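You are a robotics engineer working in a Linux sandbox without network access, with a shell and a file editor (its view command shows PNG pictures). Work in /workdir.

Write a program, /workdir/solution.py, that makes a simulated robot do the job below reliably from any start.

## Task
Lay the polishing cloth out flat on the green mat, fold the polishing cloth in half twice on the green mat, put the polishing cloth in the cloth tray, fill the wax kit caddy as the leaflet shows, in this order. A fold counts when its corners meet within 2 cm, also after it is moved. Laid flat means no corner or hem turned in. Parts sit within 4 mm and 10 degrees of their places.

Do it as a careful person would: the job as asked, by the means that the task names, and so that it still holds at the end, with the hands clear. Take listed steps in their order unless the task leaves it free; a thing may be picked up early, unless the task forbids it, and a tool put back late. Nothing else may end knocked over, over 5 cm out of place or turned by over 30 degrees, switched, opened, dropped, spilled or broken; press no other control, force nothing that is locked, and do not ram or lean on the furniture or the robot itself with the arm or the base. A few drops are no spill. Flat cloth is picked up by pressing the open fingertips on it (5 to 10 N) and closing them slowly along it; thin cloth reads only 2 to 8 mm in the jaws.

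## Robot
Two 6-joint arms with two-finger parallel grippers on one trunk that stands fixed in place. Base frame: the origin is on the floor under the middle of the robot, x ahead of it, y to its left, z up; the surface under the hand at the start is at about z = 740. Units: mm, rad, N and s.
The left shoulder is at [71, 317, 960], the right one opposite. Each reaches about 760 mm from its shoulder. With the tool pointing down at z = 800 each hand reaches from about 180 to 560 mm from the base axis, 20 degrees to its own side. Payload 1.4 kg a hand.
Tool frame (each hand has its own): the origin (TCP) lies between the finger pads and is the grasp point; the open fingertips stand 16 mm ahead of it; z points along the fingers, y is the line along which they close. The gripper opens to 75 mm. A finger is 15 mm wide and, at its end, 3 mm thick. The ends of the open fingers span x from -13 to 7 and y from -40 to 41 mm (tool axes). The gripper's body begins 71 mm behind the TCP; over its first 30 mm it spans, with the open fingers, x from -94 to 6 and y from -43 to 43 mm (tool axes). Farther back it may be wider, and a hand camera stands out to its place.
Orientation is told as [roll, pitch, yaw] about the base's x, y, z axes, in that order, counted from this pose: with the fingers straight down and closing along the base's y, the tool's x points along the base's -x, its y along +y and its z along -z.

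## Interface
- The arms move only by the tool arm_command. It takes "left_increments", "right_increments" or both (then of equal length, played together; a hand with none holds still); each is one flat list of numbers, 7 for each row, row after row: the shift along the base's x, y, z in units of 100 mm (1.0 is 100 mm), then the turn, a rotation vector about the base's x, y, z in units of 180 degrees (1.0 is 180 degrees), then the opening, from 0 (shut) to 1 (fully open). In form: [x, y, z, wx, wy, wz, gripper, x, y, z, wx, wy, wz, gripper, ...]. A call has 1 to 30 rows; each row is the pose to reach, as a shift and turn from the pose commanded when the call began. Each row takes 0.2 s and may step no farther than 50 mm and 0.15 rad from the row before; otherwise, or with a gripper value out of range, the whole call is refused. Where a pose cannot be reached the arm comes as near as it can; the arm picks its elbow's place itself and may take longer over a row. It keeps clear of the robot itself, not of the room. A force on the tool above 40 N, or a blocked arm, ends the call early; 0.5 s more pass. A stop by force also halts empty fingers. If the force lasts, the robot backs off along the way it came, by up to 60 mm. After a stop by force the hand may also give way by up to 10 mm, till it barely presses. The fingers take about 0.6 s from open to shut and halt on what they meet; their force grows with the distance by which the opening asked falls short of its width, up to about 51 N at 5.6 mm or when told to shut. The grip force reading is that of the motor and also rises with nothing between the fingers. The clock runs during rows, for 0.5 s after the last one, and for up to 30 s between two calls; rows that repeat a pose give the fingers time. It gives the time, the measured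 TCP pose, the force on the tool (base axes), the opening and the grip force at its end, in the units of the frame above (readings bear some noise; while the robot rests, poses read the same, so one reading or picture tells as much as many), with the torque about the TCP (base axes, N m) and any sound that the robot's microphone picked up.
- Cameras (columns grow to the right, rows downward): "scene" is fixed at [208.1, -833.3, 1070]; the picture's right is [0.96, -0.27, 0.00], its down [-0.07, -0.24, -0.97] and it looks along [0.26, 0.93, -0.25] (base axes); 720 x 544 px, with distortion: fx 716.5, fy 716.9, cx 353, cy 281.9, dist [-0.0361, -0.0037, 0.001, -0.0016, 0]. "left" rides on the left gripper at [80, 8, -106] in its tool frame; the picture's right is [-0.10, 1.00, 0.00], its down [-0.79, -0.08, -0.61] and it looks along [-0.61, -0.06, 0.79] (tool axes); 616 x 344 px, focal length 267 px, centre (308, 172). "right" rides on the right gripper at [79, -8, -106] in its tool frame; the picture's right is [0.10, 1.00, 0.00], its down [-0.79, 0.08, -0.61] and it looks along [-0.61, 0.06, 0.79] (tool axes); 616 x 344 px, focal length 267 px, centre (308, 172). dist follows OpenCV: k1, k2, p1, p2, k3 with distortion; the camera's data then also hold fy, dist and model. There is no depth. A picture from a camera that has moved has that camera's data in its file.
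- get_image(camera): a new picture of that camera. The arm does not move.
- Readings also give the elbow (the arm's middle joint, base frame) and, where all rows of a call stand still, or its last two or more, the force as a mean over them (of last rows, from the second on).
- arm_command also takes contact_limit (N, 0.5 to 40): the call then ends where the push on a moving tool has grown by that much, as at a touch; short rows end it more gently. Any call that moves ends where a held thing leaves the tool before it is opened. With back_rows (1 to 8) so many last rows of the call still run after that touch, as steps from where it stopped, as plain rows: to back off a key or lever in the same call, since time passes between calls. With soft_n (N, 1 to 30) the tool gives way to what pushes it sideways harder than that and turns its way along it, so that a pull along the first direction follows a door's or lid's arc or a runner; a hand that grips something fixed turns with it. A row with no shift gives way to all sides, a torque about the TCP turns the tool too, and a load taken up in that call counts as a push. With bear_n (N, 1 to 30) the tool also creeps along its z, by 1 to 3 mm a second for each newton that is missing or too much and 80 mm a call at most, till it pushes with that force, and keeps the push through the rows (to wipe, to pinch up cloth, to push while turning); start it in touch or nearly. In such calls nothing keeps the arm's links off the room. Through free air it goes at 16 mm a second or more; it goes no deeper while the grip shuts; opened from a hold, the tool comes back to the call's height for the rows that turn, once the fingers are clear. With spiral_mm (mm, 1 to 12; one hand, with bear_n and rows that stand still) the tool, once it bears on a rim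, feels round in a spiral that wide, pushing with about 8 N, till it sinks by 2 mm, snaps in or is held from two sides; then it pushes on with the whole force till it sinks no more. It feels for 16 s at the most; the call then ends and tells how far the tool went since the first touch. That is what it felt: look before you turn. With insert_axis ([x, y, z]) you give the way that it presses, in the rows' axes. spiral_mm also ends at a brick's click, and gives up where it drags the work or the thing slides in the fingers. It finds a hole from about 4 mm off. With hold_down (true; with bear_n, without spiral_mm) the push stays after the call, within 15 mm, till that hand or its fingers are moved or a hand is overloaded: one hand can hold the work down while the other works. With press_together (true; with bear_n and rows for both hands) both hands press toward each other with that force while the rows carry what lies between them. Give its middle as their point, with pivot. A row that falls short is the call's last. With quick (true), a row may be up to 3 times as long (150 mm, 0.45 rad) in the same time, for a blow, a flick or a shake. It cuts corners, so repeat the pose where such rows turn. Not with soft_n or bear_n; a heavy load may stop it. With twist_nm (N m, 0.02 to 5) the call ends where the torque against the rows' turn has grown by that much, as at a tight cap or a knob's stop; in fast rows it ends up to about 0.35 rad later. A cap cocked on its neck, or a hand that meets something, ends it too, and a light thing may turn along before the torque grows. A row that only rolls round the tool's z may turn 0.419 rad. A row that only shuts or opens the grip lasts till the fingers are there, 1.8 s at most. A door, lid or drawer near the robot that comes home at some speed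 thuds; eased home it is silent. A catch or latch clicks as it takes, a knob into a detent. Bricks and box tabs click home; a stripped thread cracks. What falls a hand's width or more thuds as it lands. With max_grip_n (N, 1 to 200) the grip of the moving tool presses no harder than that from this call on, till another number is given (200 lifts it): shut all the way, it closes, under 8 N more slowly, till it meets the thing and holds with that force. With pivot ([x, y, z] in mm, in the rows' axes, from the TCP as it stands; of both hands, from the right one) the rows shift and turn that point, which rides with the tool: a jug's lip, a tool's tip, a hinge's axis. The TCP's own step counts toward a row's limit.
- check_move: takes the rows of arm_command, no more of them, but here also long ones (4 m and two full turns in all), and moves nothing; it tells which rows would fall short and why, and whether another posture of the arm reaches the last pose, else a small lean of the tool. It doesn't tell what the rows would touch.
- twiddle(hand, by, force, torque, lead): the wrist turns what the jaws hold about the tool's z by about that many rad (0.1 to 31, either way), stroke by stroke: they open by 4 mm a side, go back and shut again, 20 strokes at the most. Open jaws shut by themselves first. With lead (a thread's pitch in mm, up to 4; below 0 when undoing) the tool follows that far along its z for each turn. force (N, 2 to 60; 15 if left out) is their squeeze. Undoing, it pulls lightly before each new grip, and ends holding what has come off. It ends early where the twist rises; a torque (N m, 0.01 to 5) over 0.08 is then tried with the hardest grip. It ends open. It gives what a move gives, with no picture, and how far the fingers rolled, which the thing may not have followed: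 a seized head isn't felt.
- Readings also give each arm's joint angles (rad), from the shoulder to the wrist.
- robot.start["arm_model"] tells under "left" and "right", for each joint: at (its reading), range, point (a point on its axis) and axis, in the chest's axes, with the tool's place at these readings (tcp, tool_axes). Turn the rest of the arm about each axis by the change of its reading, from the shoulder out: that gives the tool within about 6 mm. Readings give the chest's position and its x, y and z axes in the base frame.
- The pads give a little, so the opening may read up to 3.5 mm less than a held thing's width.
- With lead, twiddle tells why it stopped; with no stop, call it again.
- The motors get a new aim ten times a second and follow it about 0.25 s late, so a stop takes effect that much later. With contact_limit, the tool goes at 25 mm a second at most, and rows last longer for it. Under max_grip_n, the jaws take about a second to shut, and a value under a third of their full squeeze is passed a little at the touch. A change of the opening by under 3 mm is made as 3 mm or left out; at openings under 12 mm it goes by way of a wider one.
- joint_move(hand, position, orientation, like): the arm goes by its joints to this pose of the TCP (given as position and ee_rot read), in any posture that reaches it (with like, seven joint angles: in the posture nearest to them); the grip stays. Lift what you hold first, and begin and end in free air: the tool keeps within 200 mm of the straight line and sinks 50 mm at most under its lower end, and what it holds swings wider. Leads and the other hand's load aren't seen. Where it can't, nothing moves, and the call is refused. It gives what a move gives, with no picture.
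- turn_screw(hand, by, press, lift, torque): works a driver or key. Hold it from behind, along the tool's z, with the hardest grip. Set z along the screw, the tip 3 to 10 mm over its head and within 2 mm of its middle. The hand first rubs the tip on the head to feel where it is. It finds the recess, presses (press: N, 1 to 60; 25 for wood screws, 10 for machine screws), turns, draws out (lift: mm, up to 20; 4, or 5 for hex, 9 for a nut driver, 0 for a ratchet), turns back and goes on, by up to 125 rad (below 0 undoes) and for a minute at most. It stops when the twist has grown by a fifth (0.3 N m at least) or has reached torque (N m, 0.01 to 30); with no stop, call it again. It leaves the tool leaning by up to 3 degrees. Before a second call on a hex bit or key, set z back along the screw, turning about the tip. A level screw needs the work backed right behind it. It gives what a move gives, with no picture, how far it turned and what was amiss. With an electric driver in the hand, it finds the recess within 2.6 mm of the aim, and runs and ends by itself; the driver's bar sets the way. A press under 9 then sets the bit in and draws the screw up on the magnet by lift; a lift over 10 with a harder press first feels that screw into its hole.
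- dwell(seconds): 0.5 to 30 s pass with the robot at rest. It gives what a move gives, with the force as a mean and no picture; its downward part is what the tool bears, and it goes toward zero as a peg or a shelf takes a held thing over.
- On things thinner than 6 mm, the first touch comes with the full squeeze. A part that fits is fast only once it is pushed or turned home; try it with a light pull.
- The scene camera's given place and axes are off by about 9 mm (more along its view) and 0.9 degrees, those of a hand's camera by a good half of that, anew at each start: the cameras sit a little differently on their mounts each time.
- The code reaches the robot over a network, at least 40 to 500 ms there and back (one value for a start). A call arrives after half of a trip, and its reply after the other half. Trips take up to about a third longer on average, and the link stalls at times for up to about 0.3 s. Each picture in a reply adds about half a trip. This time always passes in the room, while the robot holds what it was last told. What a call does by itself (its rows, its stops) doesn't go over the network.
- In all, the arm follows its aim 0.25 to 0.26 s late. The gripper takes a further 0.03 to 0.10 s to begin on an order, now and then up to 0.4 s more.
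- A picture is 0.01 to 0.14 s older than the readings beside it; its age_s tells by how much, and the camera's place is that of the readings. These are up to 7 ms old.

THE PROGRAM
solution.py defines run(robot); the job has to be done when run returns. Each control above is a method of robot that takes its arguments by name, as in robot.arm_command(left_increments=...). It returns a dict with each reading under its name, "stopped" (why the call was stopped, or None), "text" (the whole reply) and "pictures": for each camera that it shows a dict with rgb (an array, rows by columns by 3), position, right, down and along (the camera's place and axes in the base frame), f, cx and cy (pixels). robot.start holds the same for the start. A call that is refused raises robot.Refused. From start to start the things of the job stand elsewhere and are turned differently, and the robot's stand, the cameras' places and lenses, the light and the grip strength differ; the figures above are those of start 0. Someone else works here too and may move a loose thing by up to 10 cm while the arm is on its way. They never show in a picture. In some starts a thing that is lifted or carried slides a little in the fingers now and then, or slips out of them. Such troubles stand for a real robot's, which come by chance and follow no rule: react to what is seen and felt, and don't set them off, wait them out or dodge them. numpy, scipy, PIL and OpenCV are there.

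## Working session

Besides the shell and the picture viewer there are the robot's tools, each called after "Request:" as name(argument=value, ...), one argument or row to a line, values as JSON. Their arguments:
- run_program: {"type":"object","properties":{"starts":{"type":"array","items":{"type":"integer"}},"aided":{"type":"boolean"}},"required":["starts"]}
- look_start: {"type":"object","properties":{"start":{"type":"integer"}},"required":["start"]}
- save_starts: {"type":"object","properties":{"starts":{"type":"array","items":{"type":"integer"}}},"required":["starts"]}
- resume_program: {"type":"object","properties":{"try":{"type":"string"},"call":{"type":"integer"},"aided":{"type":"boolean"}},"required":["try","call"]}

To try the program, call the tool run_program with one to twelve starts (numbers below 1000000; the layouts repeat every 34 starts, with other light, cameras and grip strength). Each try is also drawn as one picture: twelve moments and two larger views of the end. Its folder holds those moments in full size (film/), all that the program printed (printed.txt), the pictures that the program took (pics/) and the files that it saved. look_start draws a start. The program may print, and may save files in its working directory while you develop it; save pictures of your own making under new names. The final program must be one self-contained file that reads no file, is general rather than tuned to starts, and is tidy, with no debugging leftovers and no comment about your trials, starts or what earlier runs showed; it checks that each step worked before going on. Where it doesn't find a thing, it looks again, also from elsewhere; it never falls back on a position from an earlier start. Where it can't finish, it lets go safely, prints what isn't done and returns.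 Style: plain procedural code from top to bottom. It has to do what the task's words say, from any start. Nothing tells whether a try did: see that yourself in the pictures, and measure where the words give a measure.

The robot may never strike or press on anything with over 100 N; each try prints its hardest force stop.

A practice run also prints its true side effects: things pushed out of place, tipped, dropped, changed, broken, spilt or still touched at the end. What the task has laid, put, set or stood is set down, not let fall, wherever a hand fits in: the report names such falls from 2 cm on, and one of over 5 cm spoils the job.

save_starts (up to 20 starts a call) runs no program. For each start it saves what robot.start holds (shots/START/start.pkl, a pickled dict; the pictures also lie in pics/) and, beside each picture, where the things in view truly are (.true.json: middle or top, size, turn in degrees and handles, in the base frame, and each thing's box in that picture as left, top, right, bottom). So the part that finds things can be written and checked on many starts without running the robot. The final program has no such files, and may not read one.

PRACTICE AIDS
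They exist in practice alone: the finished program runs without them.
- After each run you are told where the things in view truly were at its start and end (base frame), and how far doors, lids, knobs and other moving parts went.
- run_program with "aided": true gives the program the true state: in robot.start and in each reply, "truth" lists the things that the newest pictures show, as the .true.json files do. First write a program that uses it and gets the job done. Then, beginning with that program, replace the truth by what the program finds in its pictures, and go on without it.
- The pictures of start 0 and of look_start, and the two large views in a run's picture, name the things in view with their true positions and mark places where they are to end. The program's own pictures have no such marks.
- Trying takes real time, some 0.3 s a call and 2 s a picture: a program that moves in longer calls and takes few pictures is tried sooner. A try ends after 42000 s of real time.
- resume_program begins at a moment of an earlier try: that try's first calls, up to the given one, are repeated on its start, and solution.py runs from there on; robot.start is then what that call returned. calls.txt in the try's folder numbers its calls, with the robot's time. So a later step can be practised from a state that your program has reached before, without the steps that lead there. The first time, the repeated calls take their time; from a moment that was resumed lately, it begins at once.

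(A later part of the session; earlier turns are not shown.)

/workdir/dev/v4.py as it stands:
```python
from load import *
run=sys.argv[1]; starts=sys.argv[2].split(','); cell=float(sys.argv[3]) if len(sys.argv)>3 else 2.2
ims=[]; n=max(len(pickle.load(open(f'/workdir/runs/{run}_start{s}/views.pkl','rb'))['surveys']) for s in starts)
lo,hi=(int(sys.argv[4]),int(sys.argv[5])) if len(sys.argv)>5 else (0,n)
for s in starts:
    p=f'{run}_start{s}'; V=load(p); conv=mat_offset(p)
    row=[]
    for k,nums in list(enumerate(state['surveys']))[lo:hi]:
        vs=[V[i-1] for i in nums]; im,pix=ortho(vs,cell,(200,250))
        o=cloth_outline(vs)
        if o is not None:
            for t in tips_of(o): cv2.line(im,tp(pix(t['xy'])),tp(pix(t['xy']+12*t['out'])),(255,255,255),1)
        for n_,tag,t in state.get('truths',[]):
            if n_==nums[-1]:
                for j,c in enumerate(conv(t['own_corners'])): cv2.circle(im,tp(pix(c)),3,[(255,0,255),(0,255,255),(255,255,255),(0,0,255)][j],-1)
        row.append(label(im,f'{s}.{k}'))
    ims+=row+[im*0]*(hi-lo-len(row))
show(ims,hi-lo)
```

Request:
run_program(
  starts=[0,1,2,4,6,8,9,11,13,17,22,26],
  aided=true,
)

```text
start 0: the program ran to its end; ended at 612 s after 390 calls; force stops 0; side effects: none; picture: runs/018_start0/film.png
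truly, at the start (base frame, mm): polishing cloth middle [389.0, 99.0, 767.0], its own corners [[392.0, 162.0, 744.0], [471.0, 117.0, 750.0], [313.0, 26.0, 744.0], [366.0, 171.0, 752.0]], 24% lying open; green mat top [440.0, 100.0, 743.0], turned -90.0 degrees; tray top [440.0, -255.0, 744.0], turned -90.0 degrees; wax kit caddy middle [607.0, 544.0, 755.0], turned 47.0 degrees; polish bottle middle [419.0, 408.0, 797.0], turned 140.0 degrees; glass rinse bottle middle [284.0, 472.0, 795.0], turned 106.0 degrees; tire gel bottle middle [330.0, 388.0, 790.0], turned 35.0 degrees; detailing brush middle [695.0, 348.0, 806.0], turned -95.0 degrees; car wax tin middle [353.0, 685.0, 763.0], turned -129.0 degrees; buffing pad middle [408.0, 509.0, 767.0], turned -121.0 degrees; waxing pad middle [514.0, 367.0, 767.0], turned -111.0 degrees; cloth tray middle [440.0, -255.0, 754.0], turned -90.0 degrees
truly, at the end (base frame, mm): polishing cloth middle [496.0, 95.0, 748.0], its own corners [[516.0, 329.0, 756.0], [353.0, 27.0, 752.0], [569.0, -130.0, 744.0], [383.0, 122.0, 744.0]], 54% lying open; green mat top [440.0, 100.0, 743.0], turned -90.0 degrees; tray top [440.0, -255.0, 744.0], turned -90.0 degrees; wax kit caddy middle [607.0, 544.0, 755.0], turned 47.0 degrees; polish bottle middle [419.0, 408.0, 797.0], turned 140.0 degrees; glass rinse bottle middle [284.0, 472.0, 795.0], turned 106.0 degrees; tire gel bottle middle [330.0, 388.0, 790.0], turned 35.0 degrees; detailing brush middle [695.0, 348.0, 806.0], turned -95.0 degrees; car wax tin middle [353.0, 685.0, 763.0], turned -129.0 degrees; buffing pad middle [408.0, 509.0, 767.0], turned -121.0 degrees; waxing pad middle [514.0, 367.0, 767.0], turned -111.0 degrees; leaflet middle [780.0, 79.0, 873.0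], turned -78.0 degrees; cloth tray middle [440.0, -255.0, 754.0], turned -90.0 degrees

start 1: the program ran to its end; ended at 658 s after 328 calls; force stops 0; side effects: none; picture: runs/018_start1/film.png
truly, at the start (base frame, mm): polishing cloth middle [450.0, -166.0, 762.0], its own corners [[504.0, -107.0, 744.0], [541.0, -196.0, 750.0], [363.0, -160.0, 744.0], [467.0, -101.0, 745.0]], 25% lying open; green mat top [490.0, -200.0, 743.0], turned -90.0 degrees; tray top [490.0, -555.0, 744.0], turned -90.0 degrees; wax kit caddy middle [592.0, 177.0, 755.0], turned -96.0 degrees; polish bottle middle [457.0, 300.0, 797.0], turned -69.0 degrees; glass rinse bottle middle [369.0, 351.0, 795.0], turned 49.0 degrees; tire gel bottle middle [722.0, 157.0, 790.0], turned -87.0 degrees; detailing brush middle [722.0, 75.0, 806.0], turned -99.0 degrees; car wax tin middle [411.0, 77.0, 763.0], turned -35.0 degrees; buffing pad middle [435.0, 218.0, 767.0], turned 82.0 degrees; waxing pad middle [362.0, 187.0, 767.0], turned -89.0 degrees; cloth tray middle [490.0, -555.0, 754.0], turned -90.0 degrees
truly, at the end (base frame, mm): polishing cloth middle [515.0, -176.0, 746.0], its own corners [[567.0, -6.0, 770.0], [558.0, -354.0, 748.0], [367.0, -344.0, 744.0], [413.0, 3.0, 755.0]], 78% lying open; green mat top [490.0, -200.0, 743.0], turned -90.0 degrees; tray top [490.0, -555.0, 744.0], turned -90.0 degrees; wax kit caddy middle [592.0, 177.0, 755.0], turned -96.0 degrees; polish bottle middle [457.0, 300.0, 797.0], turned -69.0 degrees; glass rinse bottle middle [369.0, 351.0, 795.0], turned 49.0 degrees; tire gel bottle middle [722.0, 157.0, 790.0], turned -87.0 degrees; detailing brush middle [722.0, 75.0, 806.0], turned -99.0 degrees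; car wax tin middle [411.0, 77.0, 763.0], turned -35.0 degrees; buffing pad middle [435.0, 218.0, 767.0], turned 82.0 degrees; waxing pad middle [362.0, 187.0, 767.0], turned -89.0 degrees

start 2: the program ran to its end; ended at 403 s after 241 calls; force stops 0; side effects: none; picture: runs/018_start2/film.png
truly, at the start (base frame, mm): polishing cloth middle [360.0, 182.0, 764.0], its own corners [[393.0, 230.0, 744.0], [458.0, 163.0, 760.0], [283.0, 141.0, 744.0], [343.0, 256.0, 744.0]], 27% lying open; green mat top [340.0, 150.0, 743.0], turned -90.0 degrees; tray top [340.0, -205.0, 744.0], turned -90.0 degrees; wax kit caddy middle [515.0, 562.0, 755.0], turned -155.0 degrees; polish bottle middle [380.0, 406.0, 797.0], turned 110.0 degrees; glass rinse bottle middle [315.0, 476.0, 795.0], turned -69.0 degrees; tire gel bottle middle [331.0, 599.0, 790.0], turned -42.0 degrees; detailing brush middle [576.0, 393.0, 806.0], turned -101.0 degrees; car wax tin middle [240.0, 410.0, 763.0], turned -86.0 degrees; buffing pad middle [251.0, 607.0, 767.0], turned 155.0 degrees; waxing pad middle [205.0, 516.0, 767.0], turned -77.0 degrees; cloth tray middle [340.0, -205.0, 754.0], turned -90.0 degrees; leaflet middle [665.0, 89.0, 873.0], turned -93.0 degrees
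truly, at the end (base frame, mm): polishing cloth middle [351.0, 140.0, 746.0], its own corners [[495.0, -36.0, 753.0], [491.0, 315.0, 744.0], [263.0, 316.0, 744.0], [224.0, -27.0, 744.0]], 89% lying open; green mat top [340.0, 150.0, 743.0], turned -90.0 degrees; tray top [340.0, -205.0, 744.0], turned -90.0 degrees; wax kit caddy middle [515.0, 562.0, 755.0], turned -155.0 degrees; polish bottle middle [380.0, 406.0, 797.0], turned 110.0 degrees; glass rinse bottle middle [315.0, 476.0, 795.0], turned -69.0 degrees; tire gel bottle middle [331.0, 599.0, 790.0], turned -42.0 degrees; detailing brush middle [576.0, 393.0, 806.0], turned -101.0 degrees; car wax tin middle [240.0, 410.0, 763.0], turned -86.0 degrees; buffing pad middle [251.0, 607.0, 767.0], turned 155.0 degrees; waxing pad middle [205.0, 516.0, 767.0], turned -77.0 degrees; leaflet middle [673.0, 91.0, 873.0], turned -91.0 degrees; cloth tray middle [340.0, -205.0, 754.0], turned -90.0 degrees

start 4: the program ran to its end; ended at 557 s after 316 calls; force stops 0; side effects: none; picture: runs/018_start4/film.png
truly, at the start (base frame, mm): polishing cloth middle [337.0, -153.0, 762.0], its own corners [[360.0, -83.0, 744.0], [425.0, -150.0, 751.0], [248.0, -175.0, 744.0], [312.0, -76.0, 744.0]], 24% lying open; green mat top [390.0, -100.0, 743.0], turned -90.0 degrees; tray top [390.0, -455.0, 744.0], turned -90.0 degrees; wax kit caddy middle [534.0, 318.0, 755.0], turned 103.0 degrees; polish bottle middle [380.0, 207.0, 797.0], turned 167.0 degrees; glass rinse bottle middle [318.0, 456.0, 795.0], turned 12.0 degrees; tire gel bottle middle [479.0, 145.0, 790.0], turned 3.0 degrees; detailing brush middle [617.0, 118.0, 806.0], turned -89.0 degrees; car wax tin middle [289.0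, 181.0, 763.0], turned -95.0 degrees; buffing pad middle [256.0, 255.0, 767.0], turned 77.0 degrees; waxing pad middle [261.0, 346.0, 767.0], turned -127.0 degrees; drying block middle [617.0, 118.0, 755.0], turned -89.0 degrees; cloth tray middle [390.0, -455.0, 754.0], turned -90.0 degrees
truly, at the end (base frame, mm): polishing cloth middle [404.0, -130.0, 752.0], its own corners [[511.0, -333.0, 754.0], [350.0, -114.0, 744.0], [374.0, 94.0, 744.0], [396.0, -108.0, 744.0]], 41% lying open; green mat top [390.0, -100.0, 743.0], turned -90.0 degrees; tray top [390.0, -455.0, 744.0], turned -90.0 degrees; wax kit caddy middle [534.0, 318.0, 755.0], turned 103.0 degrees; polish bottle middle [380.0, 207.0, 797.0], turned 167.0 degrees; glass rinse bottle middle [318.0, 456.0, 795.0], turned 12.0 degrees; tire gel bottle middle [479.0, 145.0, 790.0], turned 3.0 degrees; detailing brush middle [617.0, 118.0, 806.0], turned -89.0 degrees; car wax tin middle [289.0, 181.0, 763.0], turned -95.0 degrees; buffing pad middle [256.0, 255.0, 767.0], turned 77.0 degrees; waxing pad middle [261.0, 346.0, 767.0], turned -127.0 degrees; leaflet middle [781.0, -82.0, 873.0], turned -90.0 degrees; drying block middle [617.0, 118.0, 755.0], turned -89.0 degrees

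start 6: the program ran to its end; ended at 476 s after 288 calls; force stops 0; side effects: none; picture: runs/018_start6/film.png
truly, at the start (base frame, mm): polishing cloth middle [341.0, 68.0, 762.0], its own corners [[376.0, 119.0, 744.0], [446.0, 52.0, 758.0], [257.0, 36.0, 744.0], [318.0, 134.0, 744.0]], 24% lying open; green mat top [340.0, 0.0, 743.0], turned -90.0 degrees; tray top [340.0, -355.0, 744.0], turned -90.0 degrees; wax kit caddy middle [447.0, 417.0, 755.0], turned 81.0 degrees; polish bottle middle [314.0, 347.0, 797.0], turned -54.0 degrees; glass rinse bottle middle [210.0, 431.0, 795.0], turned 132.0 degrees; tire gel bottle middle [319.0, 425.0, 790.0], turned 40.0 degrees; detailing brush middle [576.0, 262.0, 806.0], turned -82.0 degrees; car wax tin middle [225.0, 275.0, 763.0], turned -117.0 degrees; buffing pad middle [320.0, 574.0, 767.0], turned -76.0 degrees; waxing pad middle [177.0, 361.0, 767.0], turned -74.0 degrees; cloth tray middle [340.0, -355.0, 754.0], turned -90.0 degrees; drying block middle [576.0, 262.0, 755.0], turned -82.0 degrees
truly, at the end (base frame, mm): polishing cloth middle [516.0, 110.0, 753.0], its own corners [[590.0, 12.0, 752.0], [538.0, 58.0, 741.0], [390.0, 68.0, 744.0], [494.0, 210.0, 753.0]], 46% lying open; green mat top [340.0, 0.0, 743.0], turned -90.0 degrees; tray top [326.0, -365.0, 744.0], turned -89.0 degrees; wax kit caddy middle [447.0, 417.0, 755.0], turned 81.0 degrees; polish bottle middle [314.0, 347.0, 797.0], turned -54.0 degrees; glass rinse bottle middle [210.0, 431.0, 795.0], turned 132.0 degrees; tire gel bottle middle [319.0, 425.0, 790.0], turned 40.0 degrees; detailing brush middle [576.0, 262.0, 806.0], turned -82.0 degrees; car wax tin middle [225.0, 275.0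, 763.0], turned -117.0 degrees; buffing pad middle [320.0, 574.0, 767.0], turned -76.0 degrees; waxing pad middle [177.0, 361.0, 767.0], turned -74.0 degrees; leaflet middle [721.0, -29.0, 873.0], turned -100.0 degrees; cloth tray middle [326.0, -365.0, 754.0], turned -89.0 degrees

start 8: the program ran to its end; ended at 664 s after 326 calls; force stops 0; side effects: none; picture: runs/018_start8/film.png
truly, at the start (base frame, mm): polishing cloth middle [479.0, -138.0, 761.0], its own corners [[527.0, -86.0, 744.0], [574.0, -161.0, 752.0], [399.0, -151.0, 744.0], [495.0, -60.0, 744.0]], 28% lying open; green mat top [490.0, -100.0, 743.0], turned -90.0 degrees; tray top [490.0, -455.0, 744.0], turned -90.0 degrees; wax kit caddy middle [583.0, 339.0, 755.0], turned 77.0 degrees; polish bottle middle [435.0, 174.0, 797.0], turned -22.0 degrees; glass rinse bottle middle [376.0, 352.0, 795.0], turned -85.0 degrees; tire gel bottle middle [454.0, 421.0, 790.0], turned -177.0 degrees; detailing brush middle [727.0, 34.0, 806.0], turned -101.0 degrees; car wax tin middle [344.0, 203.0, 763.0], turned -68.0 degrees; buffing pad middle [345.0, 420.0, 767.0], turned 81.0 degrees; waxing pad middle [626.0, 159.0, 767.0], turned -121.0 degrees
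truly, at the end (base frame, mm): polishing cloth middle [551.0, -53.0, 758.0], its own corners [[638.0, 1.0, 754.0], [542.0, -229.0, 744.0], [488.0, 30.0, 751.0], [460.0, -7.0, 751.0]], 30% lying open; green mat top [490.0, -100.0, 743.0], turned -90.0 degrees; tray top [490.0, -455.0, 744.0], turned -90.0 degrees; wax kit caddy middle [583.0, 339.0, 755.0], turned 77.0 degrees; polish bottle middle [435.0, 174.0, 797.0], turned -22.0 degrees; glass rinse bottle middle [376.0, 352.0, 795.0], turned -85.0 degrees; tire gel bottle middle [454.0, 421.0, 790.0], turned -177.0 degrees; detailing brush middle [727.0, 34.0, 806.0], turned -101.0 degrees; car wax tin middle [344.0, 203.0, 763.0], turned -68.0 degrees; buffing pad middle [345.0, 420.0, 767.0], turned 81.0 degrees; waxing pad middle [626.0, 159.0, 767.0], turned -121.0 degrees; cloth tray middle [490.0, -455.0, 754.0], turned -90.0 degrees; drying block middle [727.0, 34.0, 755.0], turned -101.0 degrees; leaflet middle [895.0, -128.0, 873.0], turned -87.0 degrees

start 9: the program ran to its end; ended at 874 s after 485 calls; force stops 0; side effects: none; picture: runs/018_start9/film.png
truly, at the start (base frame, mm): polishing cloth middle [438.0, 32.0, 762.0], its own corners [[487.0, 84.0, 744.0], [531.0, 5.0, 750.0], [352.0, 22.0, 744.0], [467.0, 112.0, 745.0]], 28% lying open; green mat top [440.0, 0.0, 743.0], turned -90.0 degrees; tray top [440.0, -355.0, 744.0], turned -90.0 degrees; wax kit caddy middle [600.0, 385.0, 755.0], turned 9.0 degrees; polish bottle middle [639.0, 75.0, 797.0], turned -17.0 degrees; glass rinse bottle middle [409.0, 434.0, 795.0], turned -153.0 degrees; tire gel bottle middle [395.0, 374.0, 790.0], turned -83.0 degrees; detailing brush middle [589.0, 256.0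, 806.0], turned -91.0 degrees; car wax tin middle [407.0, 282.0, 763.0], turned -174.0 degrees; buffing pad middle [359.0, 531.0, 767.0], turned -110.0 degrees; waxing pad middle [321.0, 321.0, 767.0], turned 113.0 degrees; drying block middle [589.0, 256.0, 755.0], turned -91.0 degrees; cloth tray middle [440.0, -355.0, 754.0], turned -90.0 degrees
truly, at the end (base frame, mm): polishing cloth middle [424.0, -1.0, 747.0], its own corners [[467.0, 178.0, 748.0], [459.0, -176.0, 744.0], [516.0, -165.0, 744.0], [521.0, 139.0, 744.0]], 52% lying open; green mat top [440.0, 0.0, 743.0], turned -90.0 degrees; tray top [435.0, -360.0, 744.0], turned -90.0 degrees; wax kit caddy middle [600.0, 385.0, 755.0], turned 9.0 degrees; polish bottle middle [639.0, 75.0, 797.0], turned -17.0 degrees; glass rinse bottle middle [409.0, 434.0, 795.0], turned -153.0 degrees; tire gel bottle middle [395.0, 374.0, 790.0], turned -83.0 degrees; detailing brush middle [589.0, 256.0, 806.0], turned -91.0 degrees; car wax tin middle [407.0, 282.0, 763.0], turned -174.0 degrees; buffing pad middle [359.0, 531.0, 767.0], turned -110.0 degrees; waxing pad middle [321.0, 321.0, 767.0], turned 113.0 degrees; cloth tray middle [435.0, -360.0, 754.0], turned -90.0 degrees; leaflet middle [816.0, -16.0, 873.0], turned -99.0 degrees; drying block middle [589.0, 256.0, 755.0], turned -91.0 degrees

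start 11: the program ran to its end; ended at 757 s after 422 calls; force stops 0; side effects: none; picture: runs/018_start11/film.png
truly, at the start (base frame, mm): polishing cloth middle [399.0, 140.0, 761.0], its own corners [[448.0, 189.0, 744.0], [494.0, 111.0, 754.0], [309.0, 128.0, 744.0], [421.0, 206.0, 755.0]], 28% lying open; green mat top [390.0, 100.0, 743.0], turned -90.0 degrees; tray top [390.0, -255.0, 744.0], turned -90.0 degrees; wax kit caddy middle [564.0, 542.0, 755.0], turned 125.0 degrees; polish bottle middle [287.0, 448.0, 797.0], turned -11.0 degrees; glass rinse bottle middle [485.0, 368.0, 795.0], turned 6.0 degrees; tire gel bottle middle [326.0, 585.0, 790.0], turned -135.0 degrees; detailing brush middle [624.0, 311.0, 806.0], turned -63.0 degrees; car wax tin middle [255.0, 365.0, 763.0], turned 3.0 degrees; buffing pad middle [357.0, 509.0, 767.0], turned 172.0 degrees; waxing pad middle [397.0, 376.0, 767.0], turned 150.0 degrees; cloth tray middle [390.0, -255.0, 754.0], turned -90.0 degrees; drying block middle [624.0, 311.0, 755.0], turned -63.0 degrees
truly, at the end (base frame, mm): polishing cloth middle [437.0, 186.0, 757.0], its own corners [[462.0, 198.0, 744.0], [431.0, 177.0, 744.0], [344.0, 36.0, 747.0], [480.0, 311.0, 744.0]], 29% lying open; green mat top [390.0, 100.0, 743.0], turned -90.0 degrees; tray top [390.0, -255.0, 744.0], turned -90.0 degrees; wax kit caddy middle [564.0, 542.0, 755.0], turned 125.0 degrees; polish bottle middle [287.0, 448.0, 797.0], turned -11.0 degrees; glass rinse bottle middle [486.0, 366.0, 795.0], turned 9.0 degrees; tire gel bottle middle [326.0, 585.0, 790.0], turned -135.0 degrees; detailing brush middle [624.0, 311.0, 806.0], turned -63.0 degrees; car wax tin middle [255.0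, 365.0, 763.0], turned 3.0 degrees; buffing pad middle [357.0, 509.0, 767.0], turned 172.0 degrees; waxing pad middle [398.0, 376.0, 767.0], turned 150.0 degrees; cloth tray middle [390.0, -255.0, 754.0], turned -90.0 degrees

start 13: the program ran to its end; ended at 687 s after 400 calls; force stops 0; side effects: none; picture: runs/018_start13/film.png
truly, at the start (base frame, mm): polishing cloth middle [341.0, 65.0, 763.0], its own corners [[359.0, 125.0, 744.0], [430.0, 78.0, 750.0], [276.0, 23.0, 744.0], [317.0, 143.0, 744.0]], 26% lying open; green mat top [390.0, 150.0, 743.0], turned -90.0 degrees; tray top [390.0, -205.0, 744.0], turned -90.0 degrees; wax kit caddy middle [519.0, 603.0, 755.0], turned 67.0 degrees; polish bottle middle [352.0, 419.0, 797.0], turned -61.0 degrees; glass rinse bottle middle [362.0, 596.0, 795.0], turned -157.0 degrees; tire gel bottle middle [325.0, 708.0, 790.0], turned -68.0 degrees; detailing brush middle [671.0, 353.0, 806.0], turned -101.0 degrees; car wax tin middle [242.0, 445.0, 763.0], turned 123.0 degrees; buffing pad middle [257.0, 635.0, 767.0], turned -132.0 degrees; waxing pad middle [423.0, 413.0, 767.0], turned -173.0 degrees; cloth tray middle [390.0, -205.0, 754.0], turned -90.0 degrees
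truly, at the end (base frame, mm): polishing cloth middle [502.0, 58.0, 749.0], its own corners [[338.0, 16.0, 754.0], [491.0, -81.0, 757.0], [412.0, 123.0, 753.0], [461.0, 250.0, 754.0]], 53% lying open; green mat top [390.0, 150.0, 743.0], turned -90.0 degrees; tray top [390.0, -205.0, 744.0], turned -90.0 degrees; wax kit caddy middle [519.0, 603.0, 755.0], turned 67.0 degrees; polish bottle middle [352.0, 419.0, 797.0], turned -61.0 degrees; glass rinse bottle middle [362.0, 596.0, 795.0], turned -157.0 degrees; tire gel bottle middle [325.0, 708.0, 790.0], turned -68.0 degrees; detailing brush middle [671.0, 353.0, 806.0], turned -101.0 degrees; car wax tin middle [242.0, 445.0, 763.0], turned 123.0 degrees; buffing pad middle [257.0, 635.0, 767.0], turned -132.0 degrees; waxing pad middle [423.0, 413.0, 767.0], turned -173.0 degrees; leaflet middle [742.0, 77.0, 873.0], turned -94.0 degrees; cloth tray middle [390.0, -205.0, 754.0], turned -90.0 degrees; drying block middle [671.0, 353.0, 755.0], turned -101.0 degrees

start 17: the program ran to its end; ended at 509 s after 264 calls; force stops 0; side effects: none; picture: runs/018_start17/film.png
truly, at the start (base frame, mm): polishing cloth middle [447.0, -37.0, 770.0], its own corners [[482.0, 27.0, 744.0], [528.0, -44.0, 751.0], [339.0, -47.0, 744.0], [471.0, 24.0, 754.0]], 21% lying open; green mat top [440.0, 0.0, 743.0], turned -90.0 degrees; tray top [440.0, -355.0, 744.0], turned -90.0 degrees; wax kit caddy middle [545.0, 350.0, 755.0], turned -94.0 degrees; polish bottle middle [381.0, 245.0, 797.0], turned 162.0 degrees; glass rinse bottle middle [327.0, 415.0, 795.0], turned 177.0 degrees; tire gel bottle middle [396.0, 434.0, 790.0], turned -7.0 degrees; detailing brush middle [713.0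, 261.0, 806.0], turned -107.0 degrees; car wax tin middle [305.0, 335.0, 763.0], turned 131.0 degrees; buffing pad middle [418.0, 365.0, 767.0], turned 66.0 degrees; waxing pad middle [450.0, 518.0, 767.0], turned -145.0 degrees; cloth tray middle [440.0, -355.0, 754.0], turned -90.0 degrees
truly, at the end (base frame, mm): polishing cloth middle [418.0, -54.0, 754.0], its own corners [[403.0, 56.0, 744.0], [545.0, -243.0, 744.0], [476.0, 0.0, 745.0], [230.0, 40.0, 745.0]], 50% lying open; green mat top [440.0, 0.0, 743.0], turned -90.0 degrees; tray top [435.0, -360.0, 744.0], turned -90.0 degrees; wax kit caddy middle [545.0, 350.0, 755.0], turned -94.0 degrees; polish bottle middle [381.0, 245.0, 797.0], turned 162.0 degrees; glass rinse bottle middle [327.0, 415.0, 795.0], turned 177.0 degrees; tire gel bottle middle [396.0, 434.0, 790.0], turned -7.0 degrees; detailing brush middle [713.0, 261.0, 806.0], turned -107.0 degrees; car wax tin middle [305.0, 335.0, 763.0], turned 131.0 degrees; buffing pad middle [418.0, 365.0, 767.0], turned 66.0 degrees; waxing pad middle [450.0, 518.0, 767.0], turned -145.0 degrees; leaflet middle [784.0, -67.0, 873.0], turned -108.0 degrees; cloth tray middle [435.0, -360.0, 754.0], turned -90.0 degrees

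start 22: the program ran to its end; ended at 691 s after 431 calls; force stops 0; side effects: none; picture: runs/018_start22/film.png
truly, at the start (base frame, mm): polishing cloth middle [421.0, 269.0, 761.0], its own corners [[453.0, 328.0, 744.0], [526.0, 259.0, 755.0], [322.0, 226.0, 744.0], [386.0, 346.0, 744.0]], 25% lying open; green mat top [440.0, 250.0, 743.0], turned -90.0 degrees; tray top [440.0, -105.0, 744.0], turned -90.0 degrees; wax kit caddy middle [523.0, 600.0, 755.0], turned -84.0 degrees; polish bottle middle [328.0, 576.0, 797.0], turned 75.0 degrees; glass rinse bottle middle [366.0, 686.0, 795.0], turned -177.0 degrees; tire gel bottle middle [395.0, 537.0, 790.0], turned 39.0 degrees; detailing brush middle [674.0, 400.0, 806.0], turned -107.0 degrees; car wax tin middle [450.0, 796.0, 763.0], turned -177.0 degrees; buffing pad middle [294.0, 656.0, 767.0], turned -65.0 degrees; waxing pad middle [328.0, 779.0, 767.0], turned 32.0 degrees; cloth tray middle [440.0, -105.0, 754.0], turned -90.0 degrees
truly, at the end (base frame, mm): polishing cloth middle [464.0, 236.0, 750.0], its own corners [[521.0, 400.0, 746.0], [539.0, 116.0, 769.0], [385.0, 151.0, 744.0], [322.0, 397.0, 744.0]], 63% lying open; green mat top [440.0, 250.0, 743.0], turned -90.0 degrees; tray top [440.0, -105.0, 744.0], turned -90.0 degrees; wax kit caddy middle [523.0, 600.0, 755.0], turned -84.0 degrees; polish bottle middle [328.0, 576.0, 797.0], turned 75.0 degrees; glass rinse bottle middle [366.0, 686.0, 795.0], turned -177.0 degrees; tire gel bottle middle [395.0, 537.0, 790.0], turned 39.0 degrees; detailing brush middle [674.0, 400.0, 806.0], turned -107.0 degrees; car wax tin middle [450.0, 796.0, 763.0], turned -177.0 degrees; buffing pad middle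 [294.0, 656.0, 767.0], turned -65.0 degrees; waxing pad middle [328.0, 779.0, 767.0], turned 32.0 degrees; cloth tray middle [440.0, -105.0, 754.0], turned -90.0 degrees

start 26: the program ran to its end; ended at 623 s after 344 calls; force stops 0; side effects: none; picture: runs/018_start26/film.png
truly, at the start (base frame, mm): polishing cloth middle [388.0, -115.0, 766.0], its own corners [[379.0, -45.0, 744.0], [471.0, -80.0, 745.0], [307.0, -186.0, 744.0], [374.0, -54.0, 745.0]], 25% lying open; tray top [440.0, -405.0, 744.0], turned -90.0 degrees; wax kit caddy middle [644.0, 324.0, 755.0], turned 171.0 degrees; polish bottle middle [457.0, 211.0, 797.0], turned -174.0 degrees; glass rinse bottle middle [318.0, 467.0, 795.0], turned -76.0 degrees; tire gel bottle middle [686.0, 51.0, 790.0], turned 159.0 degrees; detailing brush middle [665.0, 170.0, 806.0], turned -105.0 degrees; car wax tin middle [433.0, 311.0, 763.0], turned 155.0 degrees; buffing pad middle [396.0, 393.0, 767.0], turned 175.0 degrees; waxing pad middle [296.0, 292.0, 767.0], turned 22.0 degrees; cloth tray middle [440.0, -405.0, 754.0], turned -90.0 degrees
truly, at the end (base frame, mm): polishing cloth middle [469.0, -107.0, 756.0], its own corners [[488.0, -137.0, 746.0], [483.0, -166.0, 753.0], [418.0, 20.0, 758.0], [414.0, 48.0, 753.0]], 37% lying open; green mat top [440.0, -50.0, 743.0], turned -90.0 degrees; tray top [440.0, -405.0, 744.0], turned -90.0 degrees; wax kit caddy middle [644.0, 324.0, 755.0], turned 171.0 degrees; polish bottle middle [457.0, 211.0, 797.0], turned -174.0 degrees; glass rinse bottle middle [318.0, 467.0, 795.0], turned -76.0 degrees; tire gel bottle middle [686.0, 51.0, 790.0], turned 159.0 degrees; detailing brush middle [665.0, 170.0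, 806.0], turned -105.0 degrees; car wax tin middle [433.0, 311.0, 763.0], turned 155.0 degrees; buffing pad middle [396.0, 393.0, 767.0], turned 175.0 degrees; waxing pad middle [296.0, 292.0, 767.0], turned 22.0 degrees; cloth tray middle [440.0, -405.0, 754.0], turned -90.0 degrees
```

```bash
cd /workdir; for s in 0 1 2 4 6 8 9 11 13 17 22 26; do echo "== $s $(grep -h PARAMS runs/018_start$s/log.txt | cut -c14-)"; grep -hE "ACT|TROUBLE|GIVEUP|FLAT|DONE|PINCHED|rectangle" runs/018_start$s/log.txt | cut -c14- | sed -E "s/rectangle.*sides/rect/; s/ACT any.*/any/; s/ACT hem ([a-z]*).*/\1/; s/ACT //; s/PINCHED \[//; s/'left'/l/g; s/'right'/r/g; s/, -?[0-9]+, -?[0-9]+, -?[0-9]+\)/)/g; s/missing.*area//; s/\{.*//; s/ +/ /g; s/(fold2 [a-z]*).*/\1/" | tr '\n' ' ' | cut -c1-900; echo; done
```

```text
== 0 layout 0 PARAMS [True, 34, 16, 11, 9]
rect [238.3 141.7] 0.228 any (l, 2.4)] corner (l, 2.6)] diagonal (r, 2.8)] short (r, 0.0)] (r, 2.8)] long (l, 2.2)] rect [325.6 262.3] 0.682 flip (l, 2.8), (r, 3.0)] rect [357.1 226.4] 0.593 any (l, 2.4)] corner (l, 2.2)] diagonal (r, 2.4)] short (r, 2.4)] long rect [343. 217.3] 0.561 any (l, 3.2)] corner (l, 2.4)] diagonal (r, 2.8)] short GIVEUP the cloth would not lie flat rect [449. 223.3] 0.531 NOT FLAT 

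== 1 layout 1 PARAMS [False, 34, 16, 11, -12]
rect [243.3 156.2] 0.244 any (r, 3.0)] corner rect [383.5 166.3] 0.391 any (r, 3.0)] corner (r, 3.0)] diagonal (l, 3.3)] short (l, 1.1)] long (r, 3.0)] rect [299. 292.4] 0.735 any (r, 3.0)] corner (r, 3.3)] diagonal (l, 3.3)] short (l, 2.6)] long (r, 1.9)] rect [327. 264.1] 0.675 flip (l, 3.3), (r, 3.0)] GIVEUP the cloth would not lie flat rect [370.2 244.9] 0.784 NOT FLAT 

== 2 layout 2 PARAMS [True, 34, 11, 11, 0]
rect [237.3 157.5] 0.265 any (l, 3.3)] corner rect [323. 186.4] 0.354 any (l, 4.0)] corner (l, 1.0)] diagonal (r, 2.3)] short (r, 2.3)] long (l, 2.3)] rect [366.3 298.8] 0.935 flip (l, 2.6), (r, 2.3)] rect [368.9 272.6] 0.874 final (l, 2.6), (r, 2.3)] GIVEUP the cloth would not lie flat rect [371.4 274.6] 0.850 NOT FLAT 

== 4 layout 4 PARAMS [False, 34, 11, 11, 9]
rect [228.3 156.4] 0.236 any (r, 2.8)] corner (r, 3.0)] diagonal (l, 2.8)] short (l, 2.3)] long rect [318.7 234.7] 0.478 any (r, 2.5)] corner (r, 2.3)] diagonal (l, 1.8)] short (l, 2.5)] long rect [349.9 190.9] 0.517 any (r, 3.0)] corner rect [438.8 208.1] 0.444 any (r, 3.0)] corner (r, 2.5)] diagonal GIVEUP the cloth would not lie flat rect [438.5 152.8] 0.381 NOT FLAT 

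== 6 layout 6 PARAMS [True, 34, 16, 11, -12]
rect [239.1 148.1] 0.258 any (r, 3.7)] corner (r, 2.7)] diagonal (l, 0.3)] (l, 2.4)] short (l, 2.7)] long rect [312. 284.8] 0.574 any (r, 2.7)] corner (r, 4.4)] diagonal (l, 3.4)] short (l, 2.7)] long rect [284. 237.5] 0.456 any (r, 0.0)] rect [289.2 243.4] 0.464 any (r, 0.0)] GIVEUP the cloth would not lie flat rect [289.6 242.3] 0.462 NOT FLAT 

== 8 layout 8 PARAMS [False, 34, 16, 11, 0]
rect [236.4 173. ] 0.282 any (r, 2.9)] corner rect [370.2 154.8] 0.321 any (r, 3.0)] corner (r, 2.9)] diagonal (l, 2.7)] short (l, 2.5)] long (r, 2.3)] rect [312.8 265.7] 0.580 any (r, 2.5)] corner (r, 2.5)] diagonal (l, 2.9)] short (l, 0.0)] (l, 3.0)] long (r, 2.3)] rect [274.8 177.4] 0.298 any (r, 0.0)] GIVEUP the cloth would not lie flat rect [275.2 182.9] 0.294 NOT FLAT 

== 9 layout 9 PARAMS [True, 28, 11, 11, 9]
rect [238.7 167.6] 0.285 any (r, 3.2)] corner (r, 2.8)] diagonal rect [394.4 123.8] 0.317 any (r, 2.5)] corner (r, 2.5)] diagonal (l, 2.0)] short (l, 2.8)] long (r, 2.8)] rect [321.9 295.2] 0.755 any (r, 1.8)] corner (r, 0.0)] (r, 0.2)] (r, 2.5)] diagonal (l, 2.8)] short (l, 2.8)] long (r, 2.8)] rect [361. 279.9] 0.831 flip (l, 2.8), (r, 2.5)] GIVEUP the cloth would not lie flat rect [372. 268.4] 0.879 NOT FLAT fold 0.3503626065500094 (l, 2.5), (r, 2.5)] DONE True  rect [367.9 171. ] 0.559 fold2 right (r, 0.0)] DONE False  rect [367.5 169.4] 0.549 fold2 left (l, 0.0)] DONE False  rect [367.4 172.2] 0.557 fold2 right (r, 2.2)] DONE False  rect [367.5 169.6] 0.501 

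== 11 layout 11 PARAMS [False, 28, 11, 11, -12]
rect [244.1 169.7] 0.285 any (l, 2.3)] corner (l, 2.3)] diagonal (r, 3.3)] short (r, 2.6)] long (l, 2.3)] rect [324. 267.] 0.707 any (l, 3.3)] corner (l, 2.3)] diagonal (r, 2.0)] short (r, 2.3)] long (l, 2.3)] rect [314.6 244.4] 0.570 any (l, 3.0)] corner (l, 2.6)] diagonal (r, 2.3)] short (r, 2.3)] long rect [352.8 189.5] 0.460 any (l, 2.0)] corner (l, 3.0)] diagonal GIVEUP the cloth would not lie flat rect [353.4 138.6] 0.295 NOT FLAT 

== 13 layout 13 PARAMS [True, 28, 16, 18, 0]
rect [232. 165.5] 0.260 any (l, 3.0)] corner rect [303.8 141.7] 0.273 any (l, 2.2)] corner (l, 2.5)] diagonal (r, 2.9)] short (r, 2.7)] long (l, 3.8)] rect [324.7 296.7] 0.662 any (l, 2.1)] corner (l, 0.0)] (l, 2.9)] diagonal (r, 1.6)] short (r, 2.9)] long rect [340.3 261.4] 0.586 any (l, 3.1)] corner (l, 2.5)] diagonal (r, 3.4)] short (r, 2.9)] long GIVEUP the cloth would not lie flat rect [302.7 259.3] 0.537 NOT FLAT 

== 17 layout 17 PARAMS [False, 28, 16, 18, 9]
rect [229.5 133.3] 0.206 any (r, 7.1)] corner (r, 2.2)] diagonal (l, 2.7)] short (l, 1.9)] long rect [367.4 233.2] 0.447 any (r, 0.0)] rect [311.1 301.5] 0.447 any (r, 2.6)] corner (r, 2.2)] diagonal rect [425.3 195.1] 0.429 any (r, 2.6)] corner (r, 1.9)] diagonal GIVEUP the cloth would not lie flat rect [422.3 206.5] 0.481 NOT FLAT 

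== 22 layout 22 PARAMS [True, 28, 11, 18, -12]
rect [247.6 148.9] 0.245 any (l, 3.1)] corner (l, 2.1)] diagonal (r, 0.5)] (r, 2.3)] short (r, 1.8)] long rect [361.4 244.8] 0.545 any (l, 2.3)] corner (l, 2.3)] diagonal (r, 2.7)] short (r, 1.8)] long (l, 2.6)] rect [359.5 286.8] 0.714 any (l, 2.5)] corner (l, 2.3)] diagonal (r, 2.9)] short (r, 2.0)] long (l, 3.5)] rect [318.1 299.9] 0.740 flip (l, 2.7), (r, 3.2)] GIVEUP the cloth would not lie flat rect [333.5 245.5] 0.637 NOT FLAT 

== 26 layout 26 PARAMS [False, 28, 11, 18, 0]
rect [235.7 154.8] 0.244 any (r, 2.5)] corner (r, 2.4)] diagonal (l, 2.8)] short (l, 1.7)] long rect [351.3 242.3] 0.464 any (r, 2.0)] corner (r, 2.7)] diagonal (l, 2.8)] short (l, 2.4)] long rect [286. 226.7] 0.487 any (r, 2.0)] corner (r, 2.7)] diagonal rect [347.6 158.1] 0.313 any (r, 2.5)] corner (r, 2.0)] diagonal GIVEUP the cloth would not lie flat rect [300. 181.6] 0.350 NOT FLAT 
```

```bash
cd /workdir/dev; python3 v4.py 018 0,1,2,4,6,8 2.4 0 9
```

```text
(no output)
```

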